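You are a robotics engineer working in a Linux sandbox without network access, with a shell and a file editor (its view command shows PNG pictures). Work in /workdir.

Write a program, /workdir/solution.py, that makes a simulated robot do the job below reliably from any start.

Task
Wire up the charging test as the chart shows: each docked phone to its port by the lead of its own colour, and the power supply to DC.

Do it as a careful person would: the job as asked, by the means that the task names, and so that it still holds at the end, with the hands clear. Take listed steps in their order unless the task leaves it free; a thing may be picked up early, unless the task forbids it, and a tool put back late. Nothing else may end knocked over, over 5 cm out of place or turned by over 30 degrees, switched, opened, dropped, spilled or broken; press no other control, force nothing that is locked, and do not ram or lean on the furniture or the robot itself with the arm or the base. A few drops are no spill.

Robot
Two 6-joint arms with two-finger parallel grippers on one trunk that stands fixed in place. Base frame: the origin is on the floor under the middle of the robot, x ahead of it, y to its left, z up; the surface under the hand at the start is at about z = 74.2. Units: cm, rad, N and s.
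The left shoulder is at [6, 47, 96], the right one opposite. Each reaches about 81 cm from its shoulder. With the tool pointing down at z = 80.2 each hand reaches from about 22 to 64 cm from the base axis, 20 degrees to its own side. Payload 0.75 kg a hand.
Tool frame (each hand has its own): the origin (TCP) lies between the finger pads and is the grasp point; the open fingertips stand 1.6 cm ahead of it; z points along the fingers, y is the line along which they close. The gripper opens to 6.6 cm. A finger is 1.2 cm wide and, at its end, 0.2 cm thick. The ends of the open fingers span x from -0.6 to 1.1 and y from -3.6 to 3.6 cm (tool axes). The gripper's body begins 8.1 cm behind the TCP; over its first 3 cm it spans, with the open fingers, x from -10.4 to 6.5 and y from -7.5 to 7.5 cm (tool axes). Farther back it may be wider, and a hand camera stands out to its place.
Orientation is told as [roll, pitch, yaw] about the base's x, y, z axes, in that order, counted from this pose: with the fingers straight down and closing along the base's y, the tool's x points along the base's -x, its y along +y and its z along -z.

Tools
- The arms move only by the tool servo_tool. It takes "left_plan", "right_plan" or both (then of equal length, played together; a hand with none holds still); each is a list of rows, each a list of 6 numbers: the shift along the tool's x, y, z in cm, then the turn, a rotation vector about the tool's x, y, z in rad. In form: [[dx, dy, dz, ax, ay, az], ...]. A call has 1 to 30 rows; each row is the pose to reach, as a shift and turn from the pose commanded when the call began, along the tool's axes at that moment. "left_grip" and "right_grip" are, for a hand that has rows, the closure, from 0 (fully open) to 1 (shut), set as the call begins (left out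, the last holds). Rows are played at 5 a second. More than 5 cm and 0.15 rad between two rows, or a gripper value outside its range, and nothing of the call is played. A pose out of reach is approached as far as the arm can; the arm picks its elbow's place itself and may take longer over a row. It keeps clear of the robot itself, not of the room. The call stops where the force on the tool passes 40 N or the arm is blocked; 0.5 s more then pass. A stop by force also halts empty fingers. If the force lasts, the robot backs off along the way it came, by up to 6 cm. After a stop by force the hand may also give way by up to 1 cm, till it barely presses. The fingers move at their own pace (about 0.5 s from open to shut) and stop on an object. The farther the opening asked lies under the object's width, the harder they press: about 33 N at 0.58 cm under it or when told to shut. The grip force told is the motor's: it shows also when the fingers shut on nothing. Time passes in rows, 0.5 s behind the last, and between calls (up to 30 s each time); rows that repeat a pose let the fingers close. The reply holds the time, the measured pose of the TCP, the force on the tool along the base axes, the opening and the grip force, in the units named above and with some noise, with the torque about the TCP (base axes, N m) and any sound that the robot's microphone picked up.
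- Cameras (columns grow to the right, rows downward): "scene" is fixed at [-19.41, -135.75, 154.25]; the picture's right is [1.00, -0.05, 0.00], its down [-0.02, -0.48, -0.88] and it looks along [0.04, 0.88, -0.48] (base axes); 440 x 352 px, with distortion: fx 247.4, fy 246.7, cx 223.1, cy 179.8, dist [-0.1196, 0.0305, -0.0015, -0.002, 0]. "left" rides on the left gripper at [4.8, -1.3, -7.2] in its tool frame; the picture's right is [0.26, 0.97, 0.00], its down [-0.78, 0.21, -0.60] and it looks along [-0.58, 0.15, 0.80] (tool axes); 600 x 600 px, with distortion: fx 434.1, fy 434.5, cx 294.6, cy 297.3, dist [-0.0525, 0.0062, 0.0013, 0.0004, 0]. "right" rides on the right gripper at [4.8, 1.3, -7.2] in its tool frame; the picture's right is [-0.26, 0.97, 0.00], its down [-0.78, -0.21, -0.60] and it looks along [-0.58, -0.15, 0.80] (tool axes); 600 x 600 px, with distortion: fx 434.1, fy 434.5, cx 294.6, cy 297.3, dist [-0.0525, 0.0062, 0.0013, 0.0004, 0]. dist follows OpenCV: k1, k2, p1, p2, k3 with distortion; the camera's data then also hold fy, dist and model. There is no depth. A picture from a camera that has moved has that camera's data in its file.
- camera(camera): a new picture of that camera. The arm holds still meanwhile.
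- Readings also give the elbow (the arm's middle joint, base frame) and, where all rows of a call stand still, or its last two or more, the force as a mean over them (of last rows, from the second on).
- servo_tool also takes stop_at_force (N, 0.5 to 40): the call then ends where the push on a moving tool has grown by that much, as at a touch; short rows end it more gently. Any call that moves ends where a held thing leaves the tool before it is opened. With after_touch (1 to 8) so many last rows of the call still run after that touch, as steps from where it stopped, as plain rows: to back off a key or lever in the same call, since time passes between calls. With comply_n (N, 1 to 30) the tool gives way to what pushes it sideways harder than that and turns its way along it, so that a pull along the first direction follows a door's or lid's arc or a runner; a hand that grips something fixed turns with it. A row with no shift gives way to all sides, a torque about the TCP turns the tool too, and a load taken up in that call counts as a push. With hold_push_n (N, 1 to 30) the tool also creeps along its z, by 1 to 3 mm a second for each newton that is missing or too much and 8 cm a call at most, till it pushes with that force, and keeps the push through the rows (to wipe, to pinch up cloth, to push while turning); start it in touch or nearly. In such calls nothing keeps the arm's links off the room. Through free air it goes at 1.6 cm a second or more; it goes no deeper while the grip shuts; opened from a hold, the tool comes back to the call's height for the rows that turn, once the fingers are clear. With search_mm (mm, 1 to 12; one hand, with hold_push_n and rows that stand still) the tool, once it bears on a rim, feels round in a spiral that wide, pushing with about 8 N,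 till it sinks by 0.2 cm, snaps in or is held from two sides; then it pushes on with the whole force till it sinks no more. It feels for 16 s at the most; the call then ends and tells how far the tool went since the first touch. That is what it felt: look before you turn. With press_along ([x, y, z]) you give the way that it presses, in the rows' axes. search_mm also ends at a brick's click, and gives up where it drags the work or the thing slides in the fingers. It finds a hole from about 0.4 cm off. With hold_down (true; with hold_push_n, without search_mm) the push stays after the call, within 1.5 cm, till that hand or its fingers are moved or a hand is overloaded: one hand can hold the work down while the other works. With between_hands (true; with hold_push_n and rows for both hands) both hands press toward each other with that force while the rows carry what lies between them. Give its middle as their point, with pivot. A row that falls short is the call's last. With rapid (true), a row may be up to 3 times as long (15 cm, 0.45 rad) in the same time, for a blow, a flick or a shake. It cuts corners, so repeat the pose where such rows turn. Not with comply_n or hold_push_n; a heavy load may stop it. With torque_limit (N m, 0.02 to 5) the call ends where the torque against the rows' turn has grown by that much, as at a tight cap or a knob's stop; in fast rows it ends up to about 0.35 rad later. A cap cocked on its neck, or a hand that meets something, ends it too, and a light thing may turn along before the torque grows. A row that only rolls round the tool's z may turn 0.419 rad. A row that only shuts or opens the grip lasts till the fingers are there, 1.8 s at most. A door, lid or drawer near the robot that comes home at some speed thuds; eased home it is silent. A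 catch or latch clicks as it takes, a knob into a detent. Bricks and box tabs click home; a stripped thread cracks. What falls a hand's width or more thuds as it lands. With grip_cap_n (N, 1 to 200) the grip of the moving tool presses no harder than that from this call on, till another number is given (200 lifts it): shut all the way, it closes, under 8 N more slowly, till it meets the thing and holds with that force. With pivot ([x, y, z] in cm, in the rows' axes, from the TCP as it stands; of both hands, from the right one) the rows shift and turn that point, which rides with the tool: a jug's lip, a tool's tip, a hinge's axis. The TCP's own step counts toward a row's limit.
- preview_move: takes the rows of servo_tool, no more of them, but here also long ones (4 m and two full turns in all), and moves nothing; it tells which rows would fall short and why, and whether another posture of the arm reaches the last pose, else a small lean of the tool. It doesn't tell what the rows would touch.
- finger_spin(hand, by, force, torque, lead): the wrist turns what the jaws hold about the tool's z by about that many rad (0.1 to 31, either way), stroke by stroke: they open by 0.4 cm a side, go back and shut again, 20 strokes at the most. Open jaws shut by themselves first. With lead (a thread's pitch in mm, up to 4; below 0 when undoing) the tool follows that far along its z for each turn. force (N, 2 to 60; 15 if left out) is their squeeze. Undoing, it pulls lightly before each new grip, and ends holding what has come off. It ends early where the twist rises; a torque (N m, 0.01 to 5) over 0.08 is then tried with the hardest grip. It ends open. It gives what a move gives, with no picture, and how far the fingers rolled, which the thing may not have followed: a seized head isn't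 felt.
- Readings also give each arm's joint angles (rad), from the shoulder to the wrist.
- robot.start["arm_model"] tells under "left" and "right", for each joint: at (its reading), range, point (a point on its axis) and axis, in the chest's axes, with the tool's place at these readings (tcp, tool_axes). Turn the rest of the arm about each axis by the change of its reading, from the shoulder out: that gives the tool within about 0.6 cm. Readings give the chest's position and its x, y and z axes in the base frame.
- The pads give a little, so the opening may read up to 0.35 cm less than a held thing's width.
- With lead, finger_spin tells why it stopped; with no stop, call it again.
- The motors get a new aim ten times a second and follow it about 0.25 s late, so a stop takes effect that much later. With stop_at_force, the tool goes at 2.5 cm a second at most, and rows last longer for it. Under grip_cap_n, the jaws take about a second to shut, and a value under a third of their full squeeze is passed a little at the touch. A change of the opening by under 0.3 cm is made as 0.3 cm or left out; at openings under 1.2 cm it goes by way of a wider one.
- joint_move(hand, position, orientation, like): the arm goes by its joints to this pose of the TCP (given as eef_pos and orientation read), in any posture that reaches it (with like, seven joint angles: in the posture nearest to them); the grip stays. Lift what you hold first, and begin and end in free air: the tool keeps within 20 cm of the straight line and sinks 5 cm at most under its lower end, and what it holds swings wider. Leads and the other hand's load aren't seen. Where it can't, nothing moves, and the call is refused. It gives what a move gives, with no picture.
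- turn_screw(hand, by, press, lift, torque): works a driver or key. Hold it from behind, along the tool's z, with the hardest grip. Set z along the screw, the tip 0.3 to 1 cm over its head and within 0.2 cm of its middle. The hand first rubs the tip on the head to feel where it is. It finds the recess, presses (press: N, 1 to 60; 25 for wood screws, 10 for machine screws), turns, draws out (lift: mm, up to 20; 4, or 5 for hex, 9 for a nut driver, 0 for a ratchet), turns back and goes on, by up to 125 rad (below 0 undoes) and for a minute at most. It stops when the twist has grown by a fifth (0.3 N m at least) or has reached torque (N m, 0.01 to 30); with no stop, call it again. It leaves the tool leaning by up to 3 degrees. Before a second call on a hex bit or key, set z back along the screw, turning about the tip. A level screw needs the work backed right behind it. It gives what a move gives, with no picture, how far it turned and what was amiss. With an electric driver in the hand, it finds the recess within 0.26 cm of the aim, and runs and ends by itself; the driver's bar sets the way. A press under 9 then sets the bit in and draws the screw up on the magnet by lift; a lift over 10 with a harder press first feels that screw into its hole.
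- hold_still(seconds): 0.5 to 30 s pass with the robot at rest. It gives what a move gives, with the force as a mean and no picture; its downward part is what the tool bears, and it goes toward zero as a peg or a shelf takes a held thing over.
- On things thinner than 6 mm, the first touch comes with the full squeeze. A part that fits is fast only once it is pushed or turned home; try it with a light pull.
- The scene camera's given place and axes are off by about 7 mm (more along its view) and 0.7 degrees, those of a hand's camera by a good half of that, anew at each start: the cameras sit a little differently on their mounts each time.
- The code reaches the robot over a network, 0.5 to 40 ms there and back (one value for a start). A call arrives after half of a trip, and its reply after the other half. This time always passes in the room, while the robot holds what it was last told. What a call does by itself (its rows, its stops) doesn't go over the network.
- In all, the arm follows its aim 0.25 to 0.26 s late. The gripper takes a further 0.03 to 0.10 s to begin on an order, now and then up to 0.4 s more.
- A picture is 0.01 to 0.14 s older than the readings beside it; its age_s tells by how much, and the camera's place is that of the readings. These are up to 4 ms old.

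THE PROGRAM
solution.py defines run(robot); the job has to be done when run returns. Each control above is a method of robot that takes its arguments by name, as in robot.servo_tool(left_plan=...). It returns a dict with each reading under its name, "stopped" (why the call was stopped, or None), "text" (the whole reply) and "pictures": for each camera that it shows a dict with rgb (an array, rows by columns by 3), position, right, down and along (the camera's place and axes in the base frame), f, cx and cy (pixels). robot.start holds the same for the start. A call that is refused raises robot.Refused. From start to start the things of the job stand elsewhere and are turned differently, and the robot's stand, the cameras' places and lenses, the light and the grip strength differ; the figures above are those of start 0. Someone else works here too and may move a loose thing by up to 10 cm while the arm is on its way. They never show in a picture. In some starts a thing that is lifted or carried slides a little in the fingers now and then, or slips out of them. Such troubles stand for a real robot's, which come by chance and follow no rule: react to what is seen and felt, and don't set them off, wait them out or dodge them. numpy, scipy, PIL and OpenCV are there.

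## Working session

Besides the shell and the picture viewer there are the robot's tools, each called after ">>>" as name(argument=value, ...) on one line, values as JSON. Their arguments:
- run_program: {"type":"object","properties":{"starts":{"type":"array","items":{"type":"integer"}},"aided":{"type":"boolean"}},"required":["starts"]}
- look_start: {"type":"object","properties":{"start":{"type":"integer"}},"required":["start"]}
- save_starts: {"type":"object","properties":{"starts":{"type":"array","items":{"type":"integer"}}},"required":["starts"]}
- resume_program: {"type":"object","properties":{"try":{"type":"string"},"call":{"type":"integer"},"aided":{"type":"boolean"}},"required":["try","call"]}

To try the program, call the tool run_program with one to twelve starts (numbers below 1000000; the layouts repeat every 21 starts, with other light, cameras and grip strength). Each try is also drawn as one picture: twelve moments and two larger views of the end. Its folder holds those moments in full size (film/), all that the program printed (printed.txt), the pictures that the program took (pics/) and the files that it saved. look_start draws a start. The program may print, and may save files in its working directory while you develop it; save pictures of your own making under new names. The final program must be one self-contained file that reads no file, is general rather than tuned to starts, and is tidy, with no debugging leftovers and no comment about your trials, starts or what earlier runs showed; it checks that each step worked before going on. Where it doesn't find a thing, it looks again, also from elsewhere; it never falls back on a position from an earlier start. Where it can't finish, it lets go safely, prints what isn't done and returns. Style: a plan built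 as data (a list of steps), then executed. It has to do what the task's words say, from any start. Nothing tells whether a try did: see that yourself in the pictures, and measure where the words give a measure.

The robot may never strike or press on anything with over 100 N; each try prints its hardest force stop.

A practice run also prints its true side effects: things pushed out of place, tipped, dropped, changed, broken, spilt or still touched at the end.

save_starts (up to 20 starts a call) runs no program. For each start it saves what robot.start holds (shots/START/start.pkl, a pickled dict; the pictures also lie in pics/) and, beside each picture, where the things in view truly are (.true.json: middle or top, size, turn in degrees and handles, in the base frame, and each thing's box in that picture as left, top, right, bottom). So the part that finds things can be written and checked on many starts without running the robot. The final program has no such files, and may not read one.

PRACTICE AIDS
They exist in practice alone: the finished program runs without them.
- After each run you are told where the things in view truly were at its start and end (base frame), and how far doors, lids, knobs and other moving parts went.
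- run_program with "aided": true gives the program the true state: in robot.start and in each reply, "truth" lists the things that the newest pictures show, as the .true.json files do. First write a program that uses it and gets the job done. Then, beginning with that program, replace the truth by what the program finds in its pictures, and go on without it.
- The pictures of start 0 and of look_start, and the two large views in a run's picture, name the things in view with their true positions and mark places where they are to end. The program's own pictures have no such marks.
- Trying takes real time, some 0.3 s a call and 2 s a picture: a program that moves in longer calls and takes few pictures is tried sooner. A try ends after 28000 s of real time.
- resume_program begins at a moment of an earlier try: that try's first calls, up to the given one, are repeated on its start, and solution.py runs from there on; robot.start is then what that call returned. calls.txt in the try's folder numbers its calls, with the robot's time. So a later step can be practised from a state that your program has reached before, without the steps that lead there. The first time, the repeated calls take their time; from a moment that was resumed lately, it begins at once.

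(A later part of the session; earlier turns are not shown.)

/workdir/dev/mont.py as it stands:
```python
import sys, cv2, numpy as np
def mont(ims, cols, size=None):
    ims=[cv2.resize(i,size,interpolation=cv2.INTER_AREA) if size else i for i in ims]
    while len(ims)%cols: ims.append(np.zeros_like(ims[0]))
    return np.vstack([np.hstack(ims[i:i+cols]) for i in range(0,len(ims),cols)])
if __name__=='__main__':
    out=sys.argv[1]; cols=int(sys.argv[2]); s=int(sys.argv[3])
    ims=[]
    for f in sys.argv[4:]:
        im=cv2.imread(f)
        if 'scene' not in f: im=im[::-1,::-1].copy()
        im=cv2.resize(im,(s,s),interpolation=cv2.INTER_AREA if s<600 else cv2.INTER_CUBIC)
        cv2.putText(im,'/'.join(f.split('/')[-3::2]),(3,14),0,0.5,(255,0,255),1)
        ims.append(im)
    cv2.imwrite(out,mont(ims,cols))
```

View /workdir/dev/m1.png

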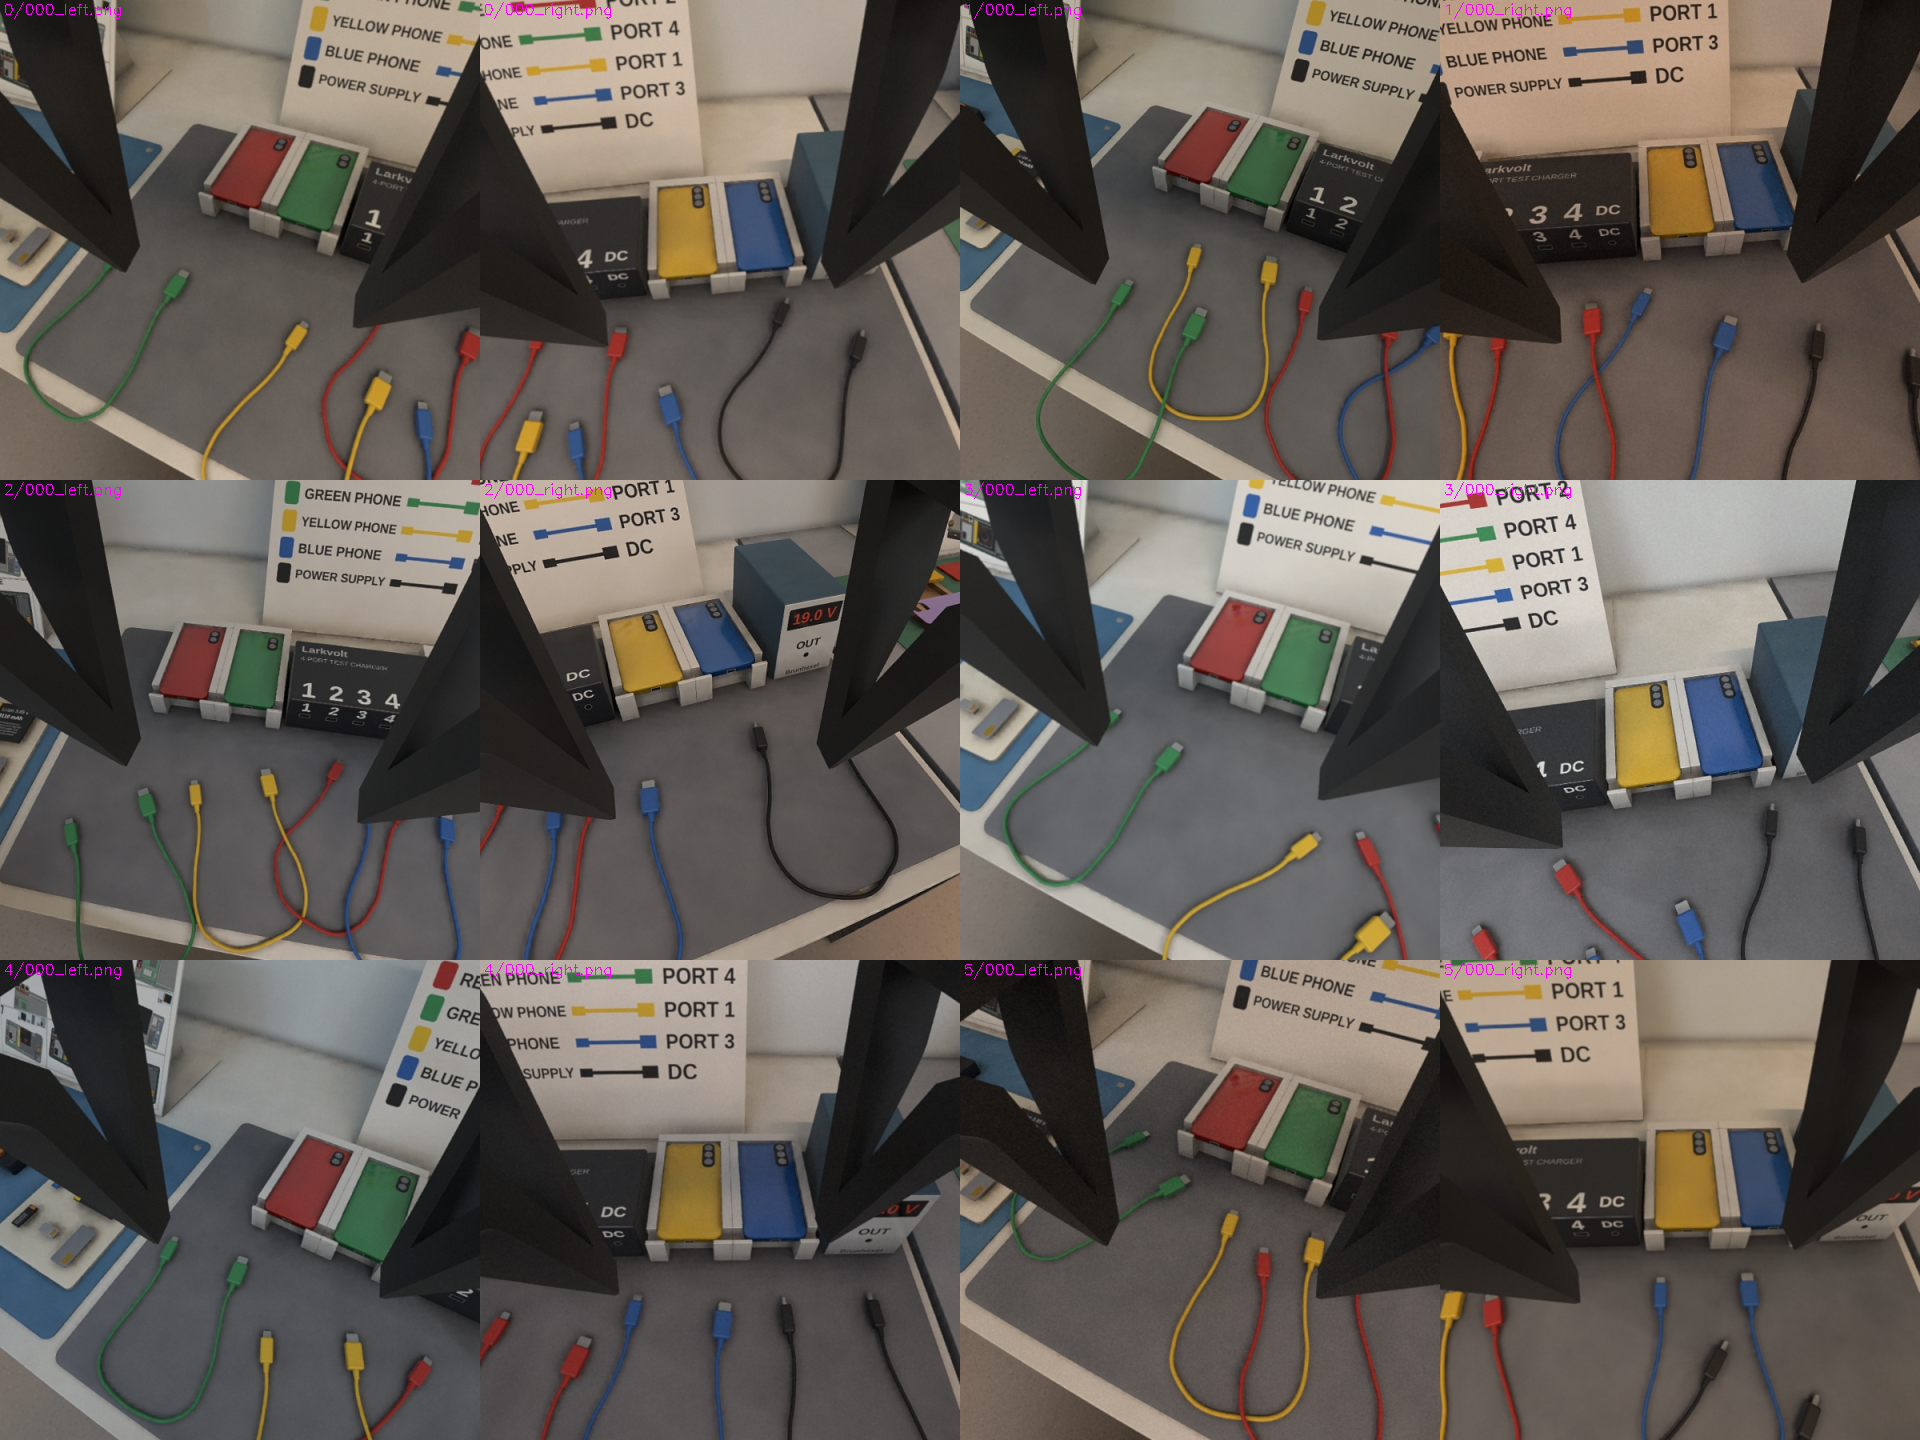

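View /workdir/dev/m2.png

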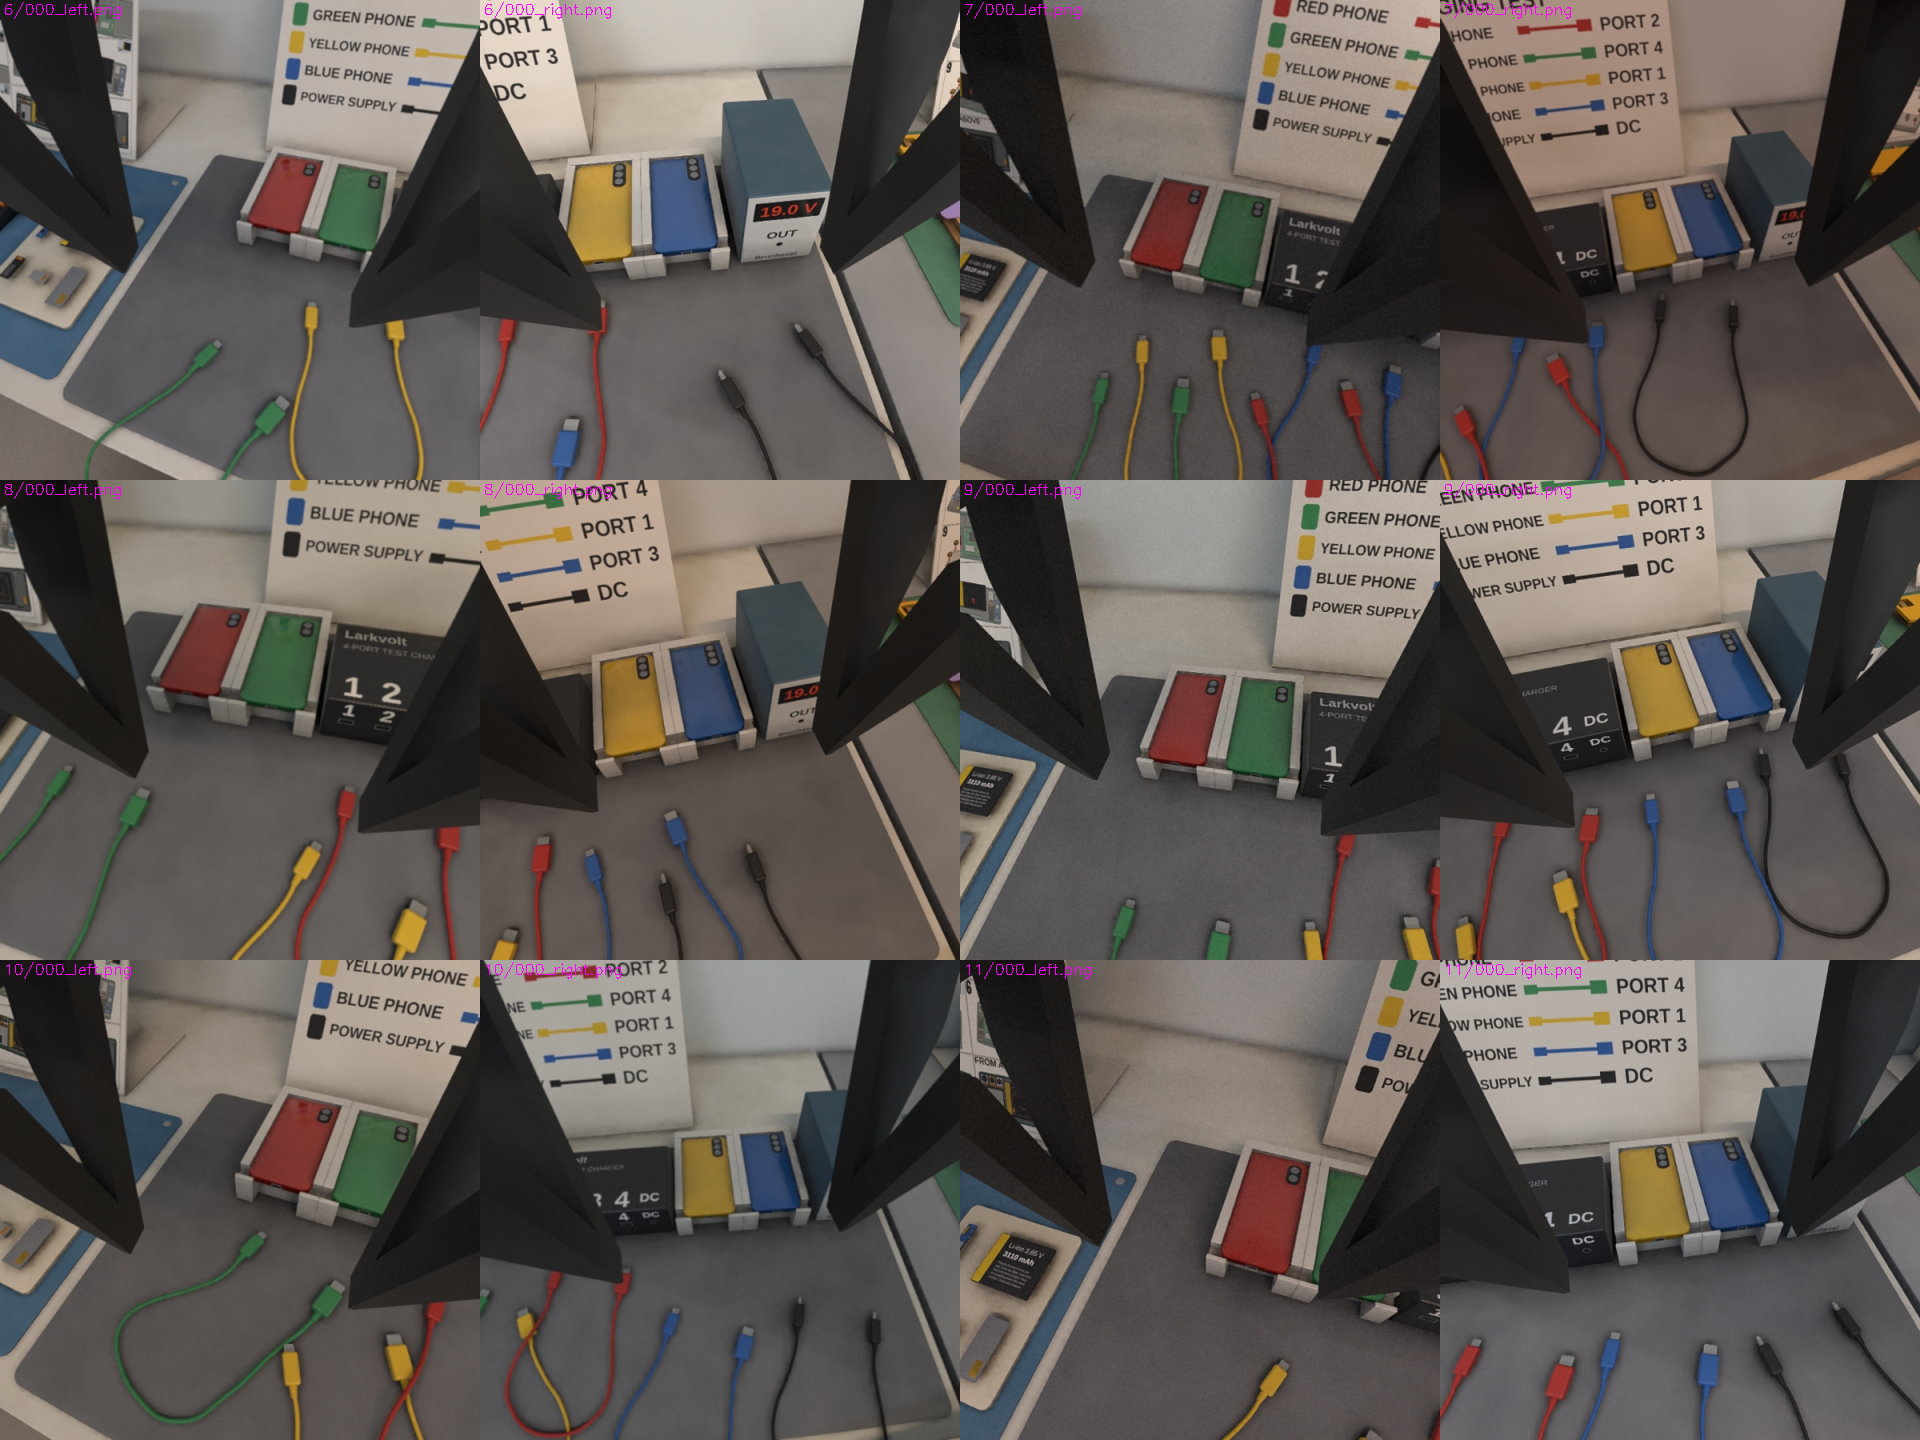

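View /workdir/dev/m3.png

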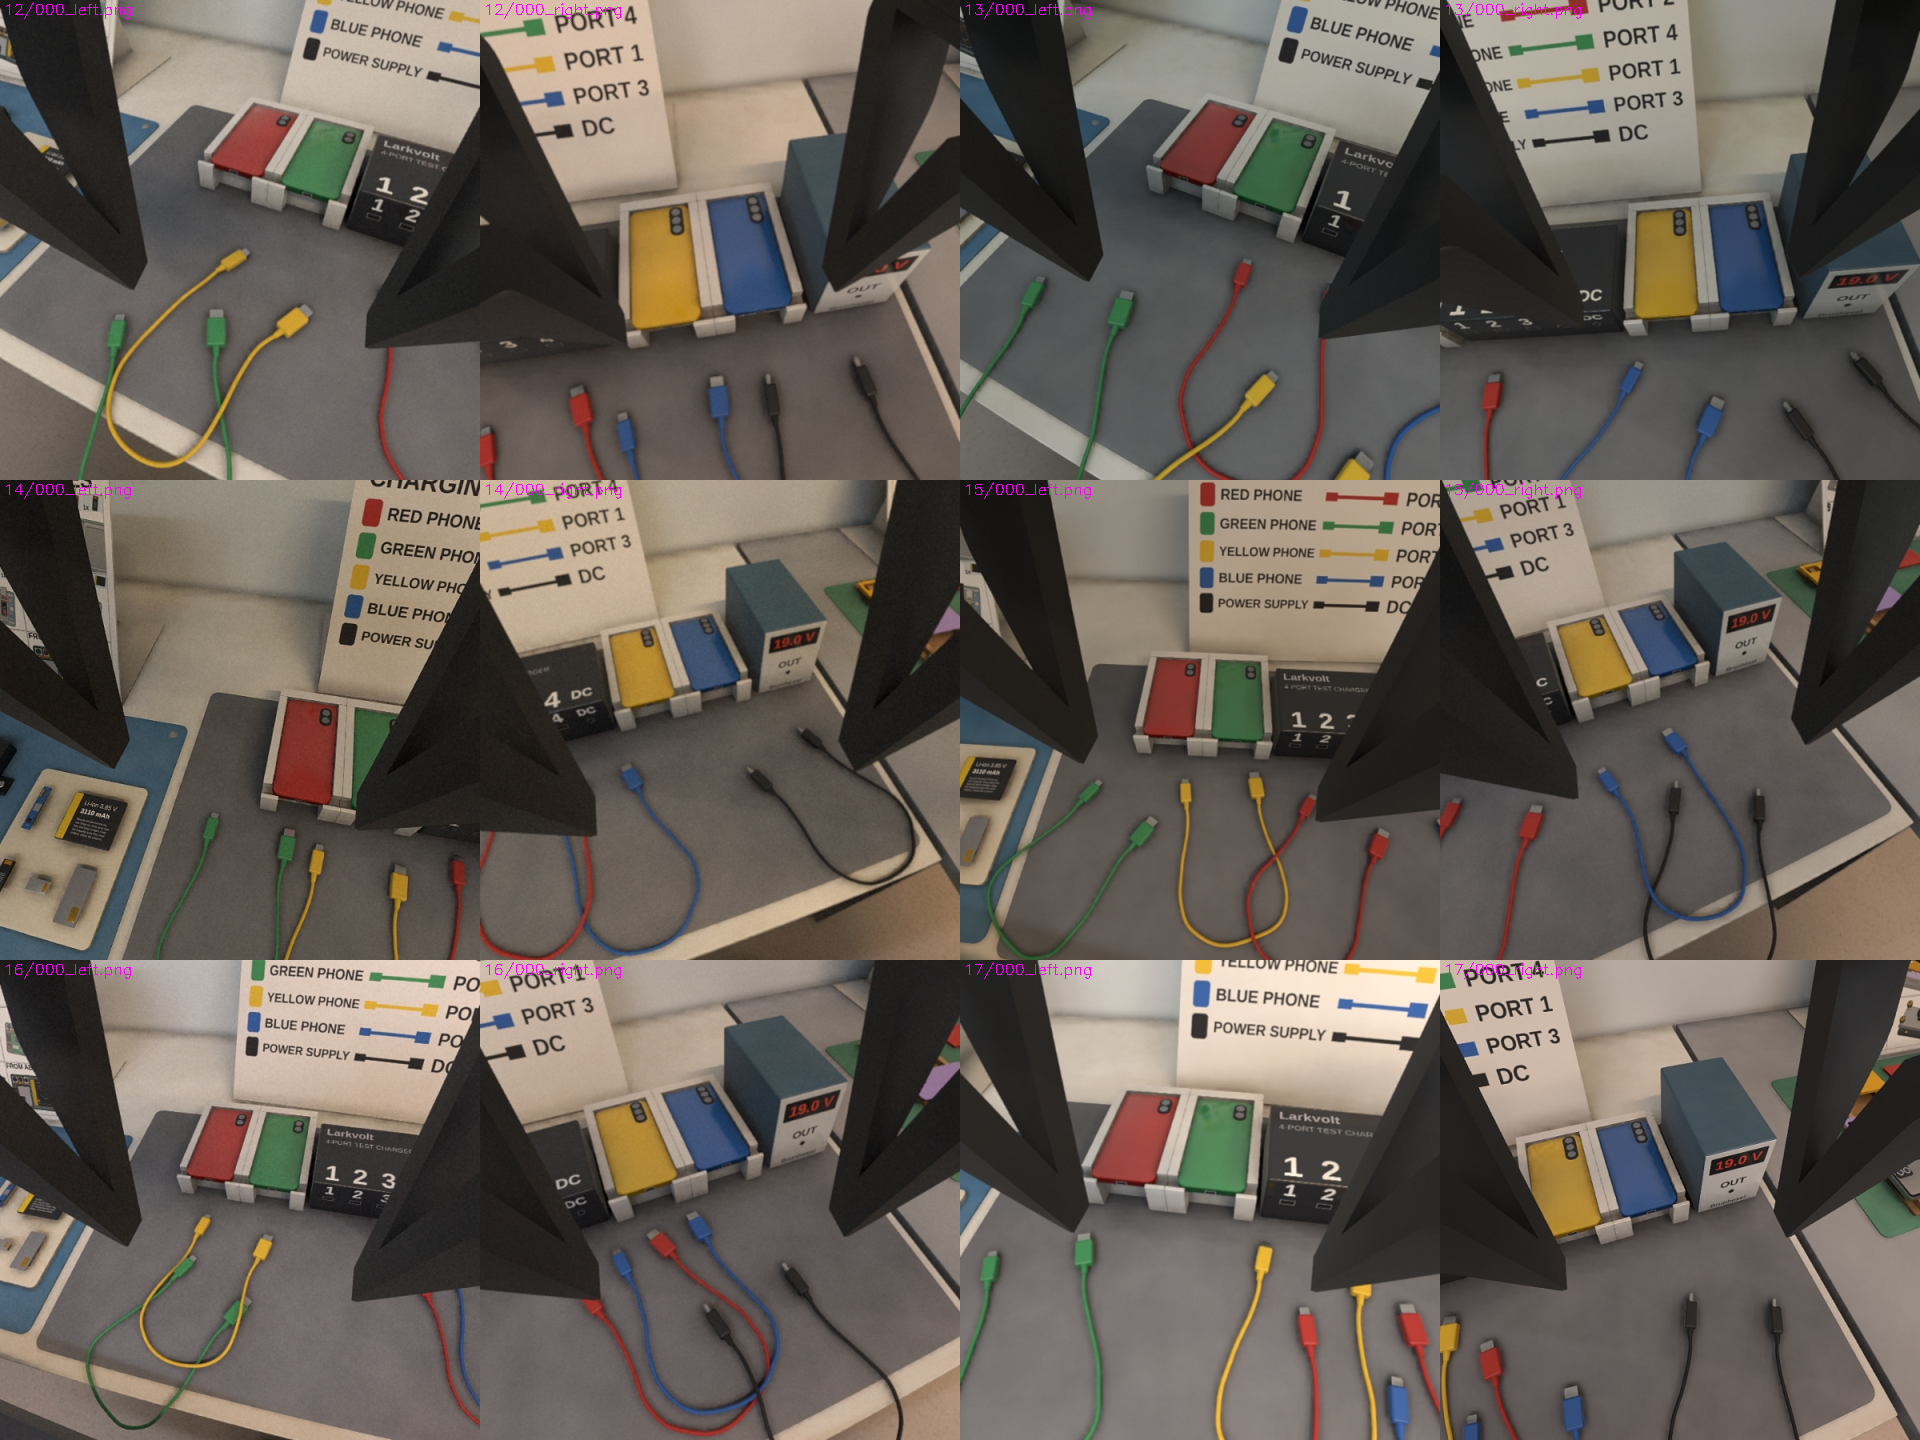

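```bash
cd /workdir; python3 - <<'E'
import json,pickle
for s in range(40):
    d={}
    for c in ['left','right','scene']:
        for i,t in enumerate(json.load(open(f'shots/{s}/pics/000_{c}.true.json'))['things']):
            d[(t['name'],tuple(t['centre']))]=t
    st=pickle.load(open(f'shots/{s}/start.pkl','rb'))
    o=f"{s:2d} "
    for (n,c),t in d.items():
        if 'plug' in n: o+=f"{n[0] if n[:3]!='bla' else 'k'}{n.split()[1][0]}({c[0]:.0f},{c[1]:.0f},{t['yaw']+90:.0f}{'' if abs(t['tilt']-90)<4 else ' t%d'%t['tilt']}) "
        elif 'lead' not in n: o+=f"{n[:6]}{c} {t['yaw']+90} "
    print(o)
E
```

```text
 0 rs(50,-4,-18) rw(47,-12,-18) gs(47,29,-10) gw(45,20,-10) ys(43,5,-19) yw(40,-3,-17) bs(38,-8,7) bw(40,-17,8) kr(46,-31,-41) kr(41,-38,-41) docked(58.7, -21.9, 77.6) -7.0 
 1 rs(46,9,-2) rw(46,0,-2) gs(40,29,-6) gw(40,20,-6) ys(48,23,5) yw(48,14,5) bs(47,-5,-35) bw(42,-13,-35) kr(39,-21,-30) kr(34,-29,-30) docked(58.8, -11.5, 77.6) -7.0 
 2 rs(49,11,-16) rw(46,2,-16) gs(32,38,41) gw(38,32,41) ys(40,27,27) yw(44,19,29) bs(45,6,1) bw(45,-3,0) kr(51,-15,-3) docked(64.0, -3.9, 77.6) 8.0 docked(65.4, -12.8, 77.6) 8.0 
 3 rs(42,-10,30) rw(46,-18,26) gs(49,21,-18) gw(46,12,-18) ys(41,-4,-40) yw(35,-11,-40) bs(38,-19,6) bw(39,-28,9) kr(46,-39,-28) kr(42,-47,-28) docked(59.3, -28.5, 77.6) -7.0 
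 4 rs(44,10,-31) rw(39,2,-31) gs(50,40,-5) gw(50,31,-5) ys(42,26,11) yw(44,17,12) bs(42,-3,-22) bw(39,-12,-22) kr(38,-18,-12) kr(36,-27,-12) docked(53.8, -11.7, 77.6) -14.0 
 5 rs(44,6,10) rw(46,-3,9) gs(57,24,-39) gw(51,17,-40) ys(48,10,-3) yw(47,1,-4) bs(44,-20,-10) bw(43,-28,-10) kr(37,-24,-43) kr(31,-30,-43) docked(56.4, -24.5, 77.6) -9.0 
 6 rs(50,-16,-5) rw(49,-24,-7) gs(41,16,-29) gw(37,8,-29) ys(48,6,6) yw(49,-3,6) bs(41,-12,-15) bw(38,-21,-15) kr(39,-36,17) kr(42,-44,17) docked(59.8, -35.1, 77.6) -5.0 
 7 rs(37,18,27) rw(40,8,20) gs(35,35,9) gw(36,26,9) ys(40,32,17) yw(43,24,17) bs(45,13,-10) bw(43,4,-8) kr(45,-4,-19) kr(42,-13,-19) docked(56.3, 24.6, 77.6) 0.0 
 8 rs(44,-1,-8) rw(43,-10,-8) gs(42,27,-8) gw(40,18,-8) ys(39,2,-24) yw(35,-7,-23) bs(41,-15,10) bw(42,-24,10) kr(36,-22,3) kr(37,-31,3) docked(59.0, 6.8, 77.6) -3.0 
 9 rs(47,11,-16) rw(44,2,-16) gs(35,31,-2) gw(35,22,-2) ys(37,14,11) yw(39,5,11) bs(44,-4,-6) bw(44,-13,-6) kr(47,-18,-14) kr(44,-27,-14) docked(58.1, 20.8, 77.6) 1.0 
10 rs(48,2,-17) rw(46,-6,-17) gs(50,20,-27) gw(46,12,-27) ys(40,14,16) yw(43,6,16) bs(39,-12,-30) bw(34,-20,-30) kr(36,-27,-26) kr(32,-35,-26) docked(63.0, 17.6, 77.6) -8.0 
11 rs(43,12,-24) rw(40,4,-24) gs(35,35,3) gw(36,26,3) ys(44,26,-28) yw(40,18,-28) bs(41,-1,-23) bw(37,-9,-23) kr(37,-15,8) kr(38,-24,8) docked(60.0, 29.7, 77.6) -5.0 
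12 rs(50,-10,6) rw(50,-19,6) gs(40,14,17) gw(42,5,17) ys(50,6,-37) yw(45,-2,-37) bs(47,-23,2) bw(47,-32,-11) kr(46,-36,-13) kr(44,-45,-6) docked(59.6, -39.0, 77.6) -9.0 
13 rs(47,8,-6) rw(46,-1,-6) gs(40,27,4) gw(40,18,4) ys(37,4,-32) yw(32,-4,-31) bs(44,-16,-39) bw(39,-23,-39) kr(36,-31,18) kr(39,-40,18) docked(55.6, -22.4, 77.6) -10.0 
14 rs(48,19,-1) gs(46,47,1) gw(46,38,1) ys(46,34,-2) yw(45,25,-2) bw(45,4,18) kr(41,-11,27) kr(45,-19,27) docked(57.7, 38.0, 77.6) 4.0 speake(34.8, 58.2, 75.6) 4.0 docked(58.3, 29.0, 77.6) 4.0 
15 rs(46,8,-20) rw(43,-1,-19) gs(41,35,-21) gw(38,26,-21) ys(44,23,19) yw(47,15,19) bs(46,-9,23) bw(50,-17,23) kr(42,-16,-18) kr(40,-24,-18) docked(63.3, -8.9, 77.6) 11.0 
16 rs(43,-4,24) rw(47,-12,25) gs(38,24,-25) gw(34,16,-25) ys(44,24,-9) yw(43,16,-9) bs(46,-8,11) bw(47,-17,11) kr(37,-15,15 t86) kr(38,-24,12) docked(58.8, -12.4, 77.6) 3.0 
17 rs(40,1,13) rw(42,-8,13) gs(38,31,25) gw(42,23,25) ys(46,6,-2) yw(46,-3,-2) bs(36,-6,1) bw(36,-15,1) kr(42,-28,-17) kr(40,-36,-17) docked(56.9, 12.6, 77.6) 5.0 
18 rs(48,21,-2) rw(47,12,4) gs(48,38,17) gw(51,30,17) ys(44,24,11) yw(45,15,10) bs(42,5,4) bw(43,-4,4) kr(46,-19,2) docked(60.5, 31.4, 77.6) 3.0 docked(61.1, 22.4, 77.6) 3.0 
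19 rs(50,-10,-9) rw(49,-18,-11) gs(50,20,-16) gw(48,11,-16) ys(44,-2,-20) yw(41,-11,-17) bs(40,-15,15) bw(42,-24,14) kr(50,-35,-5) kr(49,-44,-5) docked(63.3, -28.9, 77.6) -6.0 
20 rs(45,4,-24) rw(42,-5,-24) gs(39,24,17) gw(42,16,15) ys(46,23,12) yw(48,14,12) bs(44,-12,6) bw(45,-20,6) kr(37,-22,6) kr(38,-31,6) docked(59.1, -14.9, 77.6) -4.0 
21 rs(50,-4,-18) rw(47,-12,-18) gs(47,29,-10) gw(45,20,-10) ys(43,5,-19) yw(40,-3,-17) bs(38,-8,7) bw(40,-17,8) kr(46,-31,-41) kr(41,-38,-41) docked(62.3, 6.9, 77.6) -7.0 
22 rs(46,9,-2) rw(46,0,-2) gs(40,29,-6) gw(40,20,-6) ys(48,23,5) yw(48,14,5) bs(47,-5,-35) bw(42,-13,-35) kr(39,-21,-30) kr(34,-29,-30) docked(58.8, -11.5, 77.6) -7.0 
23 rs(49,11,-16) rw(46,2,-16) gs(32,38,41) gw(38,32,41) ys(40,27,27) yw(44,19,29) bs(45,6,1) bw(45,-3,0) kr(51,-15,-3) kr(50,-24,-3) docked(64.0, -3.9, 77.6) 8.0 
24 rs(42,-9,30) rw(46,-18,26) gs(49,21,-18) gw(46,12,-18) ys(41,-4,-40) yw(35,-11,-40) bs(38,-19,6) bw(39,-28,9) kr(46,-39,-28) kr(42,-47,-28) docked(58.3, -37.4, 77.6) -7.0 
25 rs(44,10,-31) rw(39,2,-31) gs(50,40,-5) gw(50,31,-5) ys(42,26,11) yw(44,17,12) bs(42,-3,-22) bw(39,-12,-22) kr(38,-18,-12) kr(36,-27,-12) docked(53.8, -11.7, 77.6) -14.0 
26 rs(44,6,10) rw(46,-3,9) gs(57,24,-39) gw(51,17,-40) ys(48,10,-3) yw(47,1,-4) bs(44,-20,-10) bw(43,-28,-10) kr(37,-24,-43) kr(31,-30,-43) docked(56.4, -24.5, 77.6) -9.0 
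27 rs(50,-16,-5) rw(49,-24,-7) gs(41,16,-29) gw(37,8,-29) ys(48,6,6) yw(49,-3,6) bs(41,-12,-15) bw(38,-21,-15) kr(39,-36,17) kr(42,-44,17) speake(44.6, 35.1, 75.6) -5.0 
28 rs(37,18,27) rw(40,8,20) gs(35,35,9) gw(36,26,9) ys(40,32,17) yw(43,24,17) bs(45,13,-10) bw(43,4,-8) kr(45,-4,-19) kr(42,-13,-19) docked(56.1, -4.4, 77.6) 0.0 
29 rs(44,-1,-8) rw(43,-10,-8) gs(42,27,-8) gw(40,18,-8) ys(39,2,-24) yw(35,-7,-23) bs(41,-15,10) bw(42,-24,10) kr(36,-22,3) kr(37,-31,3) docked(57.3, -31.2, 77.6) -3.0 
30 rs(47,11,-16) rw(44,2,-16) gs(35,31,-2) gw(35,22,-2) ys(37,14,11) yw(39,5,11) bs(44,-4,-6) bw(44,-13,-6) kr(47,-18,-14) kr(44,-27,-14) docked(58.1, 20.8, 77.6) 1.0 
31 rs(48,2,-17) rw(46,-6,-17) gs(50,20,-27) gw(46,12,-27) ys(40,14,16) yw(43,6,16) bs(39,-12,-30) bw(34,-20,-30) kr(36,-27,-26) kr(32,-35,-26) docked(61.7, 8.6, 77.6) -8.0 
32 rs(43,12,-24) rw(40,4,-24) gs(35,35,3) gw(36,26,3) ys(44,26,-28) yw(40,18,-28) bs(41,-1,-23) bw(37,-9,-23) kr(37,-15,8) kr(38,-24,8) docked(56.8, -8.2, 77.6) -5.0 
33 rs(50,-10,6) rw(50,-19,6) gs(40,14,17) gw(42,5,17) ys(50,6,-37) yw(45,-2,-37) bs(47,-23,2) bw(47,-32,-11) kr(46,-36,-13) kr(44,-45,-6) docked(61.1, -30.1, 77.6) -9.0 
34 rs(47,8,-6) rw(46,-1,-6) gs(40,27,4) gw(40,18,4) ys(37,4,-32) yw(32,-4,-31) bs(44,-16,-39) bw(39,-23,-39) kr(36,-31,18) kr(39,-40,18) docked(54.0, -31.3, 77.6) -10.0 
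35 rs(48,19,-1) rw(44,9,0) gs(46,47,1) gw(46,38,1) ys(46,34,-2) yw(45,25,-2) bs(42,12,15) bw(45,4,18) kr(41,-11,27) kr(45,-19,27) docked(60.1, 0.1, 77.6) 4.0 
36 rs(46,8,-20) rw(43,-1,-19) gs(41,35,-21) gw(38,26,-21) ys(44,23,19) yw(47,15,19) bs(46,-9,23) bw(50,-17,23) kr(42,-16,-18) kr(40,-24,-18) docked(63.3, -8.9, 77.6) 11.0 
37 rs(43,-4,24) rw(47,-12,25) gs(38,24,-25) gw(34,16,-25) ys(44,24,-9) yw(43,16,-9) bs(46,-8,11) bw(47,-17,11) kr(37,-15,15 t86) kr(38,-24,12) docked(56.6, 25.5, 77.6) 3.0 
38 rs(40,1,13) rw(42,-8,13) gs(38,31,25) gw(42,23,25) ys(46,6,-2) yw(46,-3,-2) bs(36,-6,1) bw(36,-15,1) kr(42,-28,-17) kr(40,-36,-17) docked(56.9, 12.6, 77.6) 5.0 
39 rs(48,21,-2) rw(47,12,4) gs(48,38,17) gw(51,30,17) ys(44,24,11) yw(45,15,10) bs(42,5,4) bw(43,-4,4) kr(46,-19,2) kr(46,-28,2) docked(61.1, 22.4, 77.6) 3.0 
```

```bash
cd /workdir; cat > dev/lib.py <<'E'
import numpy as np, pickle, os, time
from scipy.spatial.transform import Rotation as Rot
R0=np.diag([-1.,1,-1])
def rpy2R(o): return Rot.from_euler('xyz',o).as_matrix()@R0
def R2rpy(R): return Rot.from_matrix(R@R0.T).as_euler('xyz')
def toolR(yaw,tilt):
    "yaw about z, fingers tilted forward by tilt (deg)"
    return Rot.from_euler('z',yaw,degrees=True).as_matrix()@Rot.from_euler('y',-tilt,degrees=True).as_matrix()@R0
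class Bot:
    def __init__(s,robot):
        s.r=robot; s.last=robot.start; s.log=[('start',{},robot.start)]
    def call(s,name,**k):
        o=getattr(s.r,name)(**k); s.log.append((name,k,o))
        if 'left_eef_pos' in o: s.last=o
        return o
    def pose(s,h): return np.array(s.last[h+'_eef_pos'],float), rpy2R(s.last[h+'_orientation'])
    def rows(s,h,p,R,step=3.,rstep=.1,hold=1):
        p0,Rm=s.pose(h); d=Rm.T@(np.array(p)-p0); w=Rot.from_matrix(Rm.T@R).as_rotvec()
        n=int(max(1,np.ceil(np.linalg.norm(d)/step),np.ceil(np.linalg.norm(w)/rstep)))
        rows=[list(map(float,np.r_[d,w]*(i+1)/n)) for i in range(n)]
        return rows+[rows[-1]]*hold
    def go(s,h,p,R,grip=None,n=1,step=3.,**k):
        for i in range(n):
            a={h+'_plan':s.rows(h,p,R,step)}
            if grip is not None: a[h+'_grip']=grip
            o=s.call('servo_tool',**a,**k)
            p1,R1=s.pose(h)
            print(len(s.log)-1,h,'t',o['t'],'err',np.round(p1-p,2),np.round(np.degrees(Rot.from_matrix(R1@R.T).as_rotvec()),1),'F',o[h+'_ft_force'],'w',o[h+'_width'],o['stopped'],list(o['pictures']))
        return o
    def cam(s,h): return s.call('camera',camera=h)
    def save(s,name='log.pkl'): pickle.dump(s.log,open(name,'wb'))
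E
cat > solution.py <<'E'
import sys, os
sys.path.insert(0,'/workdir/dev')
from lib import *
def run(robot):
    print(os.getcwd(), dir(robot))
    b=Bot(robot)
    print(robot.start.get('truth'))
    o=b.go('left',[30,30,100],toolR(0,0),n=2)
    print(o['text'])
    o=b.cam('left'); print(o['text'])
    b.go('right',[40,-8,95],toolR(-7,30),n=2); b.cam('right')
    b.go('right',[42,-6,82],toolR(-7,35),n=3); b.cam('right')
    b.go('right',[42,-6,82],toolR(-7,35),grip=0.8); b.cam('right')
    b.go('right',[42,-6,82],toolR(-7,35),grip=1); b.cam('right')
    b.go('right',[44,-21,80],toolR(-7,35),grip=0,n=2); b.cam('right')
    b.go('right',[42,-39,81],toolR(-7,35),grip=0,n=2); b.cam('right')
    b.go('right',[42,-12,80],toolR(-18,10),grip=0,n=2); b.cam('right')
    b.go('right',[35,-30,100],toolR(0,10),grip=0,n=1); b.cam('right')
    b.go('left',[47,12,80],toolR(-7,35),grip=0,n=2); b.cam('left')
    o=b.call('preview_move',left_plan=[[0,-30,0,0,0,0]]); print(o)
    b.go('left',[35,12,100],toolR(-7,35),grip=0,n=2); b.cam('left')
    b.save()
E
```

```text
(no output)
```

>>> run_program(starts=[0], aided=true)

```text
start 0: the program ran to its end; ended at 31 s after 32 calls; force stops 0; side effects: none; picture: runs/004_start0/film.png
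truly, at the start (base frame, cm): red lead middle [38.0, -4.5, 74.4]; red slim plug middle [49.9, -3.6, 74.6], turned -108.0 degrees; red wide plug middle [47.2, -12.2, 74.6], turned -108.0 degrees; green lead middle [35.2, 26.4, 74.4]; green slim plug middle [46.9, 28.8, 74.6], turned -100.0 degrees; green wide plug middle [45.4, 20.0, 74.6], turned -100.0 degrees; yellow lead middle [31.2, 4.6, 74.3]; yellow slim plug middle [43.2, 5.4, 74.6], turned -109.0 degrees; yellow wide plug middle [40.0, -3.4, 74.7], turned -107.0 degrees; blue lead middle [28.0, -13.7, 74.3]; blue slim plug middle [38.3, -7.6, 74.6], turned -83.0 degrees; blue wide plug middle [39.5, -16.7, 74.6], turned -82.0 degrees; black lead middle [35.1, -27.1, 74.4]; black round plug middle [46.5, -30.9, 74.7], turned -131.0 degrees; black round plug middle [40.7, -37.7, 74.7], turned -131.0 degrees; docked phone middle [58.7, -21.9, 77.6], turned -97.0 degrees
truly, at the end (base frame, cm): red lead middle [38.0, -4.5, 74.4]; red slim plug middle [49.9, -3.6, 74.6], turned -108.0 degrees; red wide plug middle [47.2, -12.2, 74.6], turned -108.0 degrees; green lead middle [35.2, 26.4, 74.4]; green slim plug middle [46.9, 28.8, 74.6], turned -100.0 degrees; green wide plug middle [45.4, 20.0, 74.6], turned -100.0 degrees; blue wide plug middle [39.5, -16.7, 74.6], turned -82.0 degrees; black lead middle [35.1, -27.1, 74.4]; black round plug middle [46.5, -30.9, 74.7], turned -131.0 degrees; black round plug middle [40.7, -37.7, 74.7], turned -131.0 degrees; docked phone middle [57.6, -30.8, 77.6], turned -97.0 degrees; docked phone middle [58.7, -21.9, 77.6], turned -97.0 degrees; docked phone middle [62.3, 6.9, 77.6], turned -97.0 degrees; docked phone middle [63.4, 15.8, 77.6], turned -97.0 degrees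; phone battery middle [52.8, 40.7, 75.7], turned -97.0 degrees; short parts rest middle [49.6, 43.7, 74.8], turned -97.0 degrees
)', 'left hand would fall short': 'row 1 (row 1: joint 2 at its end (1 is at the shoulder); short by 9.5 cm and 0.0 rad; no clear posture reaches the last pose from here)', 'truth': [{'name': 'red lead', 'centre': [38.0, -4.5, 74.4], 'corners': [[47.7, -2.9, 74.6], [34.3, 0.5, 74.4], [31.8, -6.5, 74.4], [44.8, -11.5, 74.6]], 'top_z': 74.6}, {'name': 'red wide plug', 'centre': [47.2, -12.2, 74.6], 'size': [1.7, 0.9, 3.6], 'yaw': -108.0, 'tilt': 90, 'foot_top_z': [74.2, 75.1]}, {'name': 'green wide plug', 'centre': [45.4, 20.0, 74.6], 'size': [1.7, 0.9, 3.6], 'yaw': -100.0, 'tilt': 90, 'foot_top_z': [74.2, 75.1]}, {'name': 'blue wide plug', 'centre': [39.5, -16.7, 74.6], 'size': [1.7, 0.9, 3.6], 'yaw': -82.0, 'tilt': 90, 'foot_top_z': [74.2, 75.1]}, {'name': 'black lead', 'centre': [35.1, -27.1, 74.4], 'corners': [[44.6, -29.2, 74.7], [34.3, -20.8, 74.4], [29.0, -28.0, 74.4], [38.7, -36.0, 74.7]], 'top_z': 74.7}, {'name': 'black round plug', 'centre': [46.5, -30.9, 74.7], 'size': [1.2, 1.1, 3.8], 'yaw': -131.0, 'tilt': 90, 'foot_top_z': [74.2, 75.3]}, {'name': 'black round plug', 'centre': [40.7, -37.7, 74.7], 'size': [1.2, 1.1, 3.8], 'yaw': -131.0, 'tilt': 90, 'foot_top_z': [74.2, 75.3]}, {'name': 'docked phone', 'centre': [62.3, 6.9, 77.6], 'size': [6.8, 14.2, 0.8], 'yaw': -97.0, 'tilt': 0, 'foot_top_z': [77.2, 78.0]}, {'name': 'docked phone', 'centre': [63.4, 15.8, 77.6], 'size': [6.8, 14.2, 0.8], 'yaw': -97.0, 'tilt': 0, 'foot_top_z': [77.2, 78.0]}, {'name': 'phone battery', 'centre': [52.8, 40.7, 75.7], 'size': [6.8, 5.8, 0.4], 'yaw': -97.0, 'tilt': 0, 'foot_top_z': [75.5, 75.9]}, {'name': 'docked phone', 'centre': [57.6, -30.8, 77.6], 'size':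 [6.8, 14.2, 0.8], 'yaw': -97.0, 'tilt': 0, 'foot_top_z': [77.2, 78.0]}, {'name': 'short parts rest', 'centre': [49.6, 43.7, 74.8], 'size': [15.0, 18.0, 1.3], 'yaw': -97.0, 'tilt': 0, 'foot_top_z': [74.2, 75.5]}, {'name': 'docked phone', 'centre': [58.7, -21.9, 77.6], 'size': [6.8, 14.2, 0.8], 'yaw': -97.0, 'tilt': 0, 'foot_top_z': [77.2, 78.0]}, {'name': 'wiring chart', 'centre': [82.3, -6.5, 87.3], 'size': [42.0, 19.3, 26.5], 'yaw': -95.0, 'tilt': 0, 'foot_top_z': [74.0, 100.5]}, {'name': 'freshly glued phone', 'centre': [40.8, -67.5, 76.1], 'size': [12.4, 5.8, 1.0], 'yaw': -97.0, 'tilt': 0, 'foot_top_z': [75.6, 76.5]}], 'pictures': {}}
30 left t 30.5 err [-0.47 -0.17 -1.2 ] [ 1.7  0.8 -0.1] F [1.2, -0.3, -2.0] w 6.59 None []
31 left t 31.4 err [-0.01  0.1  -0.1 ] [0.4 0.2 0. ] F [1.1, -1.2, -1.6] w 6.59 None []
```

```bash
cd /workdir; ls runs/004_start0 runs/004_start0/pics | head -80; cut -c1-400 runs/004_start0/printed.txt; head -5 runs/004_start0/calls.txt | cut -c1-300
```

```text
runs/004_start0:
calls.txt
film
film.png
log.pkl
pics
printed.txt
solution.py

runs/004_start0/pics:
000_left.json
000_left.png
000_right.json
000_right.png
000_scene.json
000_scene.png
003_left.json
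003_left.png
007_right.json
007_right.png
011_right.json
011_right.png
014_right.json
014_right.png
016_right.json
016_right.png
019_right.json
019_right.png
023_right.json
023_right.png
026_right.json
026_right.png
029_right.json
029_right.png
032_left.json
032_left.png
037_left.json
037_left.png
/workdir/runs/004_start0 ['Refused', '__class__', '__copy__', '__deepcopy__', '__delattr__', '__dict__', '__dir__', '__doc__', '__eq__', '__firstlineno__', '__format__', '__ge__', '__getattr__', '__getattribute__', '__getstate__', '__gt__', '__hash__', '__init__', '__init_subclass__', '__le__', '__lt__', '__module__', '__ne__', '__new__', '__reduce__', '__reduce_ex__', '__repr__', '__setattr__', '
[{'name': 'red lead', 'centre': [38.0, -4.5, 74.4], 'corners': [[47.7, -2.9, 74.6], [34.3, 0.5, 74.4], [31.8, -6.5, 74.4], [44.8, -11.5, 74.6]], 'top_z': 74.6}, {'name': 'red slim plug', 'centre': [49.9, -3.6, 74.6], 'size': [1.3, 0.8, 3.2], 'yaw': -108.0, 'tilt': 90, 'foot_top_z': [74.2, 75.0]}, {'name': 'red wide plug', 'centre': [47.2, -12.2, 74.6], 'size': [1.7, 0.9, 3.6], 'yaw': -108.0, 'tilt
1 left t 2.4 err [ 0.04 -0.34 -0.14] [ 0.   0.4 -0.1] F [2.4, -2.1, 0.7] w 6.59 None []
2 left t 3.3 err [-0.08  0.07  0.06] [-0.2  0.  -0.1] F [2.1, -2.0, 0.7] w 6.59 None []
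t: 3.3
left_eef_pos: [29.92, 30.07, 100.06]
left_orientation: [-0.004, 0.0, -0.002]
left_ft_force: [2.1, -2.0, 0.7]
left_moment: [0.09, 0.09, 0.0]
left_width: 6.59
left_grasp_force: 0.1
left_joint angles: [0.613, -0.195, 0.0, 1.986, 0.003, 1.349, 0.609]
left_elbow: [6.0, 47.0, 126.6]
right_eef_pos: [35.91, -21.25, 104.03]
right_orientation: [-0.009, 0.012, 0.007]
right_ft_force: [-1.5, -1.2, -0.7]
right_moment: [0.01, -0.02, 0.01]
right_width: 6.59
right_grasp_force: 0.0
right_joint angles: [0.71, 0.129, 0.0, 1.473, 0.002, 1.555, 0.703]
right_elbow: [13.38, -40.61, 125.01]
left joints allow a turn about the tool's z of: [3.665, -2.443]
chest position: [-0.01, -0.01, 95.99]
chest axes: [[1.0, 0.0, 0.0], [0.0, 1.0, 0.0], [0.0, 0.0, 1.0]]
taken
4 right t 5.2 err [-0.18 -0.4  -0.08] [-0.4  0.   0.2] F [-1.6, -4.0, -0.7] w 6.59 None []
5 right t 6.2 err [0.1  0.01 0.1 ] [ 0.1 -0.3 -0.3] F [-2.6, -4.3, 0.2] w 6.59 None []
7 right t 7.9 err [ 0.15 -0.01  0.05] [-0.2  0.2 -0.4] F [-1.7, -4.1, 1.2] w 6.59 None []
8 right t 8.9 err [0.2  0.37 0.1 ] [ 0.5 -0.2  0. ] F [0.2, 0.6, 1.0] w 6.59 None []
9 right t 9.8 err [-0.04  0.   -0.34] [-0.1  0.1  0.3] F [1.1, 2.6, -1.2] w 6.59 None []
11 right t 11.2 err [-0.07 -0.16 -0.42] [-0.4  0.2  0.2] F [2.9, 3.7, -2.1] w 1.38 None []
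13 right t 12.2 err [-0.12 -0.27 -0.44] [-0.8  0.4 -0.1] F [0.9, -0.1, -2.2] w 0.0 None []
15 right t 14.0 err [0.09 0.49 0.03] [ 0.7 -0.1  0.1] F [2.8, 3.0, -1.4] w 6.56 None []
16 right t 14.9 err [-0.02  0.1   0.08] [0.2 0.  0.2] F [2.7, 2.2, -3.4] w 6.56 None []
18 right t 17.1 err [-0.08  0.12  0.44] [ 0.8  0.1 -0.2] F [3.0, 1.3, -2.7] w 6.56 None []
19 right t 18.0 err [0.18 0.09 0.6 ] [ 0.3 -1.3  0.1] F [0.5, 0.4, 1.2] w 6.56 None []
21 right t 20.6 err [-0.42 -0.38 -0.72] [-0.9  0.7 -0.2] F [-3.1, -3.3, 1.1] w 6.56 None []
22 right t 21.5 err [ 0.    0.07 -0.18] [-0.2  0.3 -0.2] F [-1.8, -2.4, 0.1] w 6.56 None []
24 right t 24.2 err [ 0.41  0.08 -0.47] [0.2 0.2 0.3] F [1.5, 1.3, -0.4] w 6.56 None []
26 left t 27.2 err [0.56 0.46 0.68] [-0.  -0.1  0.6] F [-1.8, 2.4, 1.6] w 6.59 None []
27 left t 28.1 err [ 0.24 -0.26  0.3 ] [-0.7 -0.7 -0.1] F [0.1, -0.9, 1.7] w 6.59 None []
{'stopped': None, 'text': 'left hand would fall short: row 1 (row 1: joint 2 at its end (1 is at the shoulder); short by 9.5 cm and 0.0 rad; no clear posture reaches the last pose from here)', 'left hand would fall short': 'row 1 (row 1: joint 2 at its end (1 is at the shoulder); short by 9.5 cm and 0.0 rad; no clear posture reaches the last pose from here)', 'truth': [{'name': 'red lead', 'centre
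30 left t 30.5 err [-0.47 -0.17 -1.2 ] [ 1.7  0.8 -0.1] F [1.2, -0.3, -2.0] w 6.59 None []
31 left t 31.4 err [-0.01  0.1  -0.1 ] [0.4 0.2 0. ] F [1.1, -1.2, -1.6] w 6.59 None []
1 2.4 s servo_tool
2 3.3 s servo_tool
3 3.3 s camera
4 5.2 s servo_tool
5 6.2 s servo_tool
```

```bash
cd /workdir; P=runs/004_start0/pics; python3 dev/mont.py dev/m1.png 3 600 $P/007_right.png $P/011_right.png $P/014_right.png $P/016_right.png $P/019_right.png $P/023_right.png $P/026_right.png $P/032_left.png $P/037_left.png
```

```text
(no output)
```

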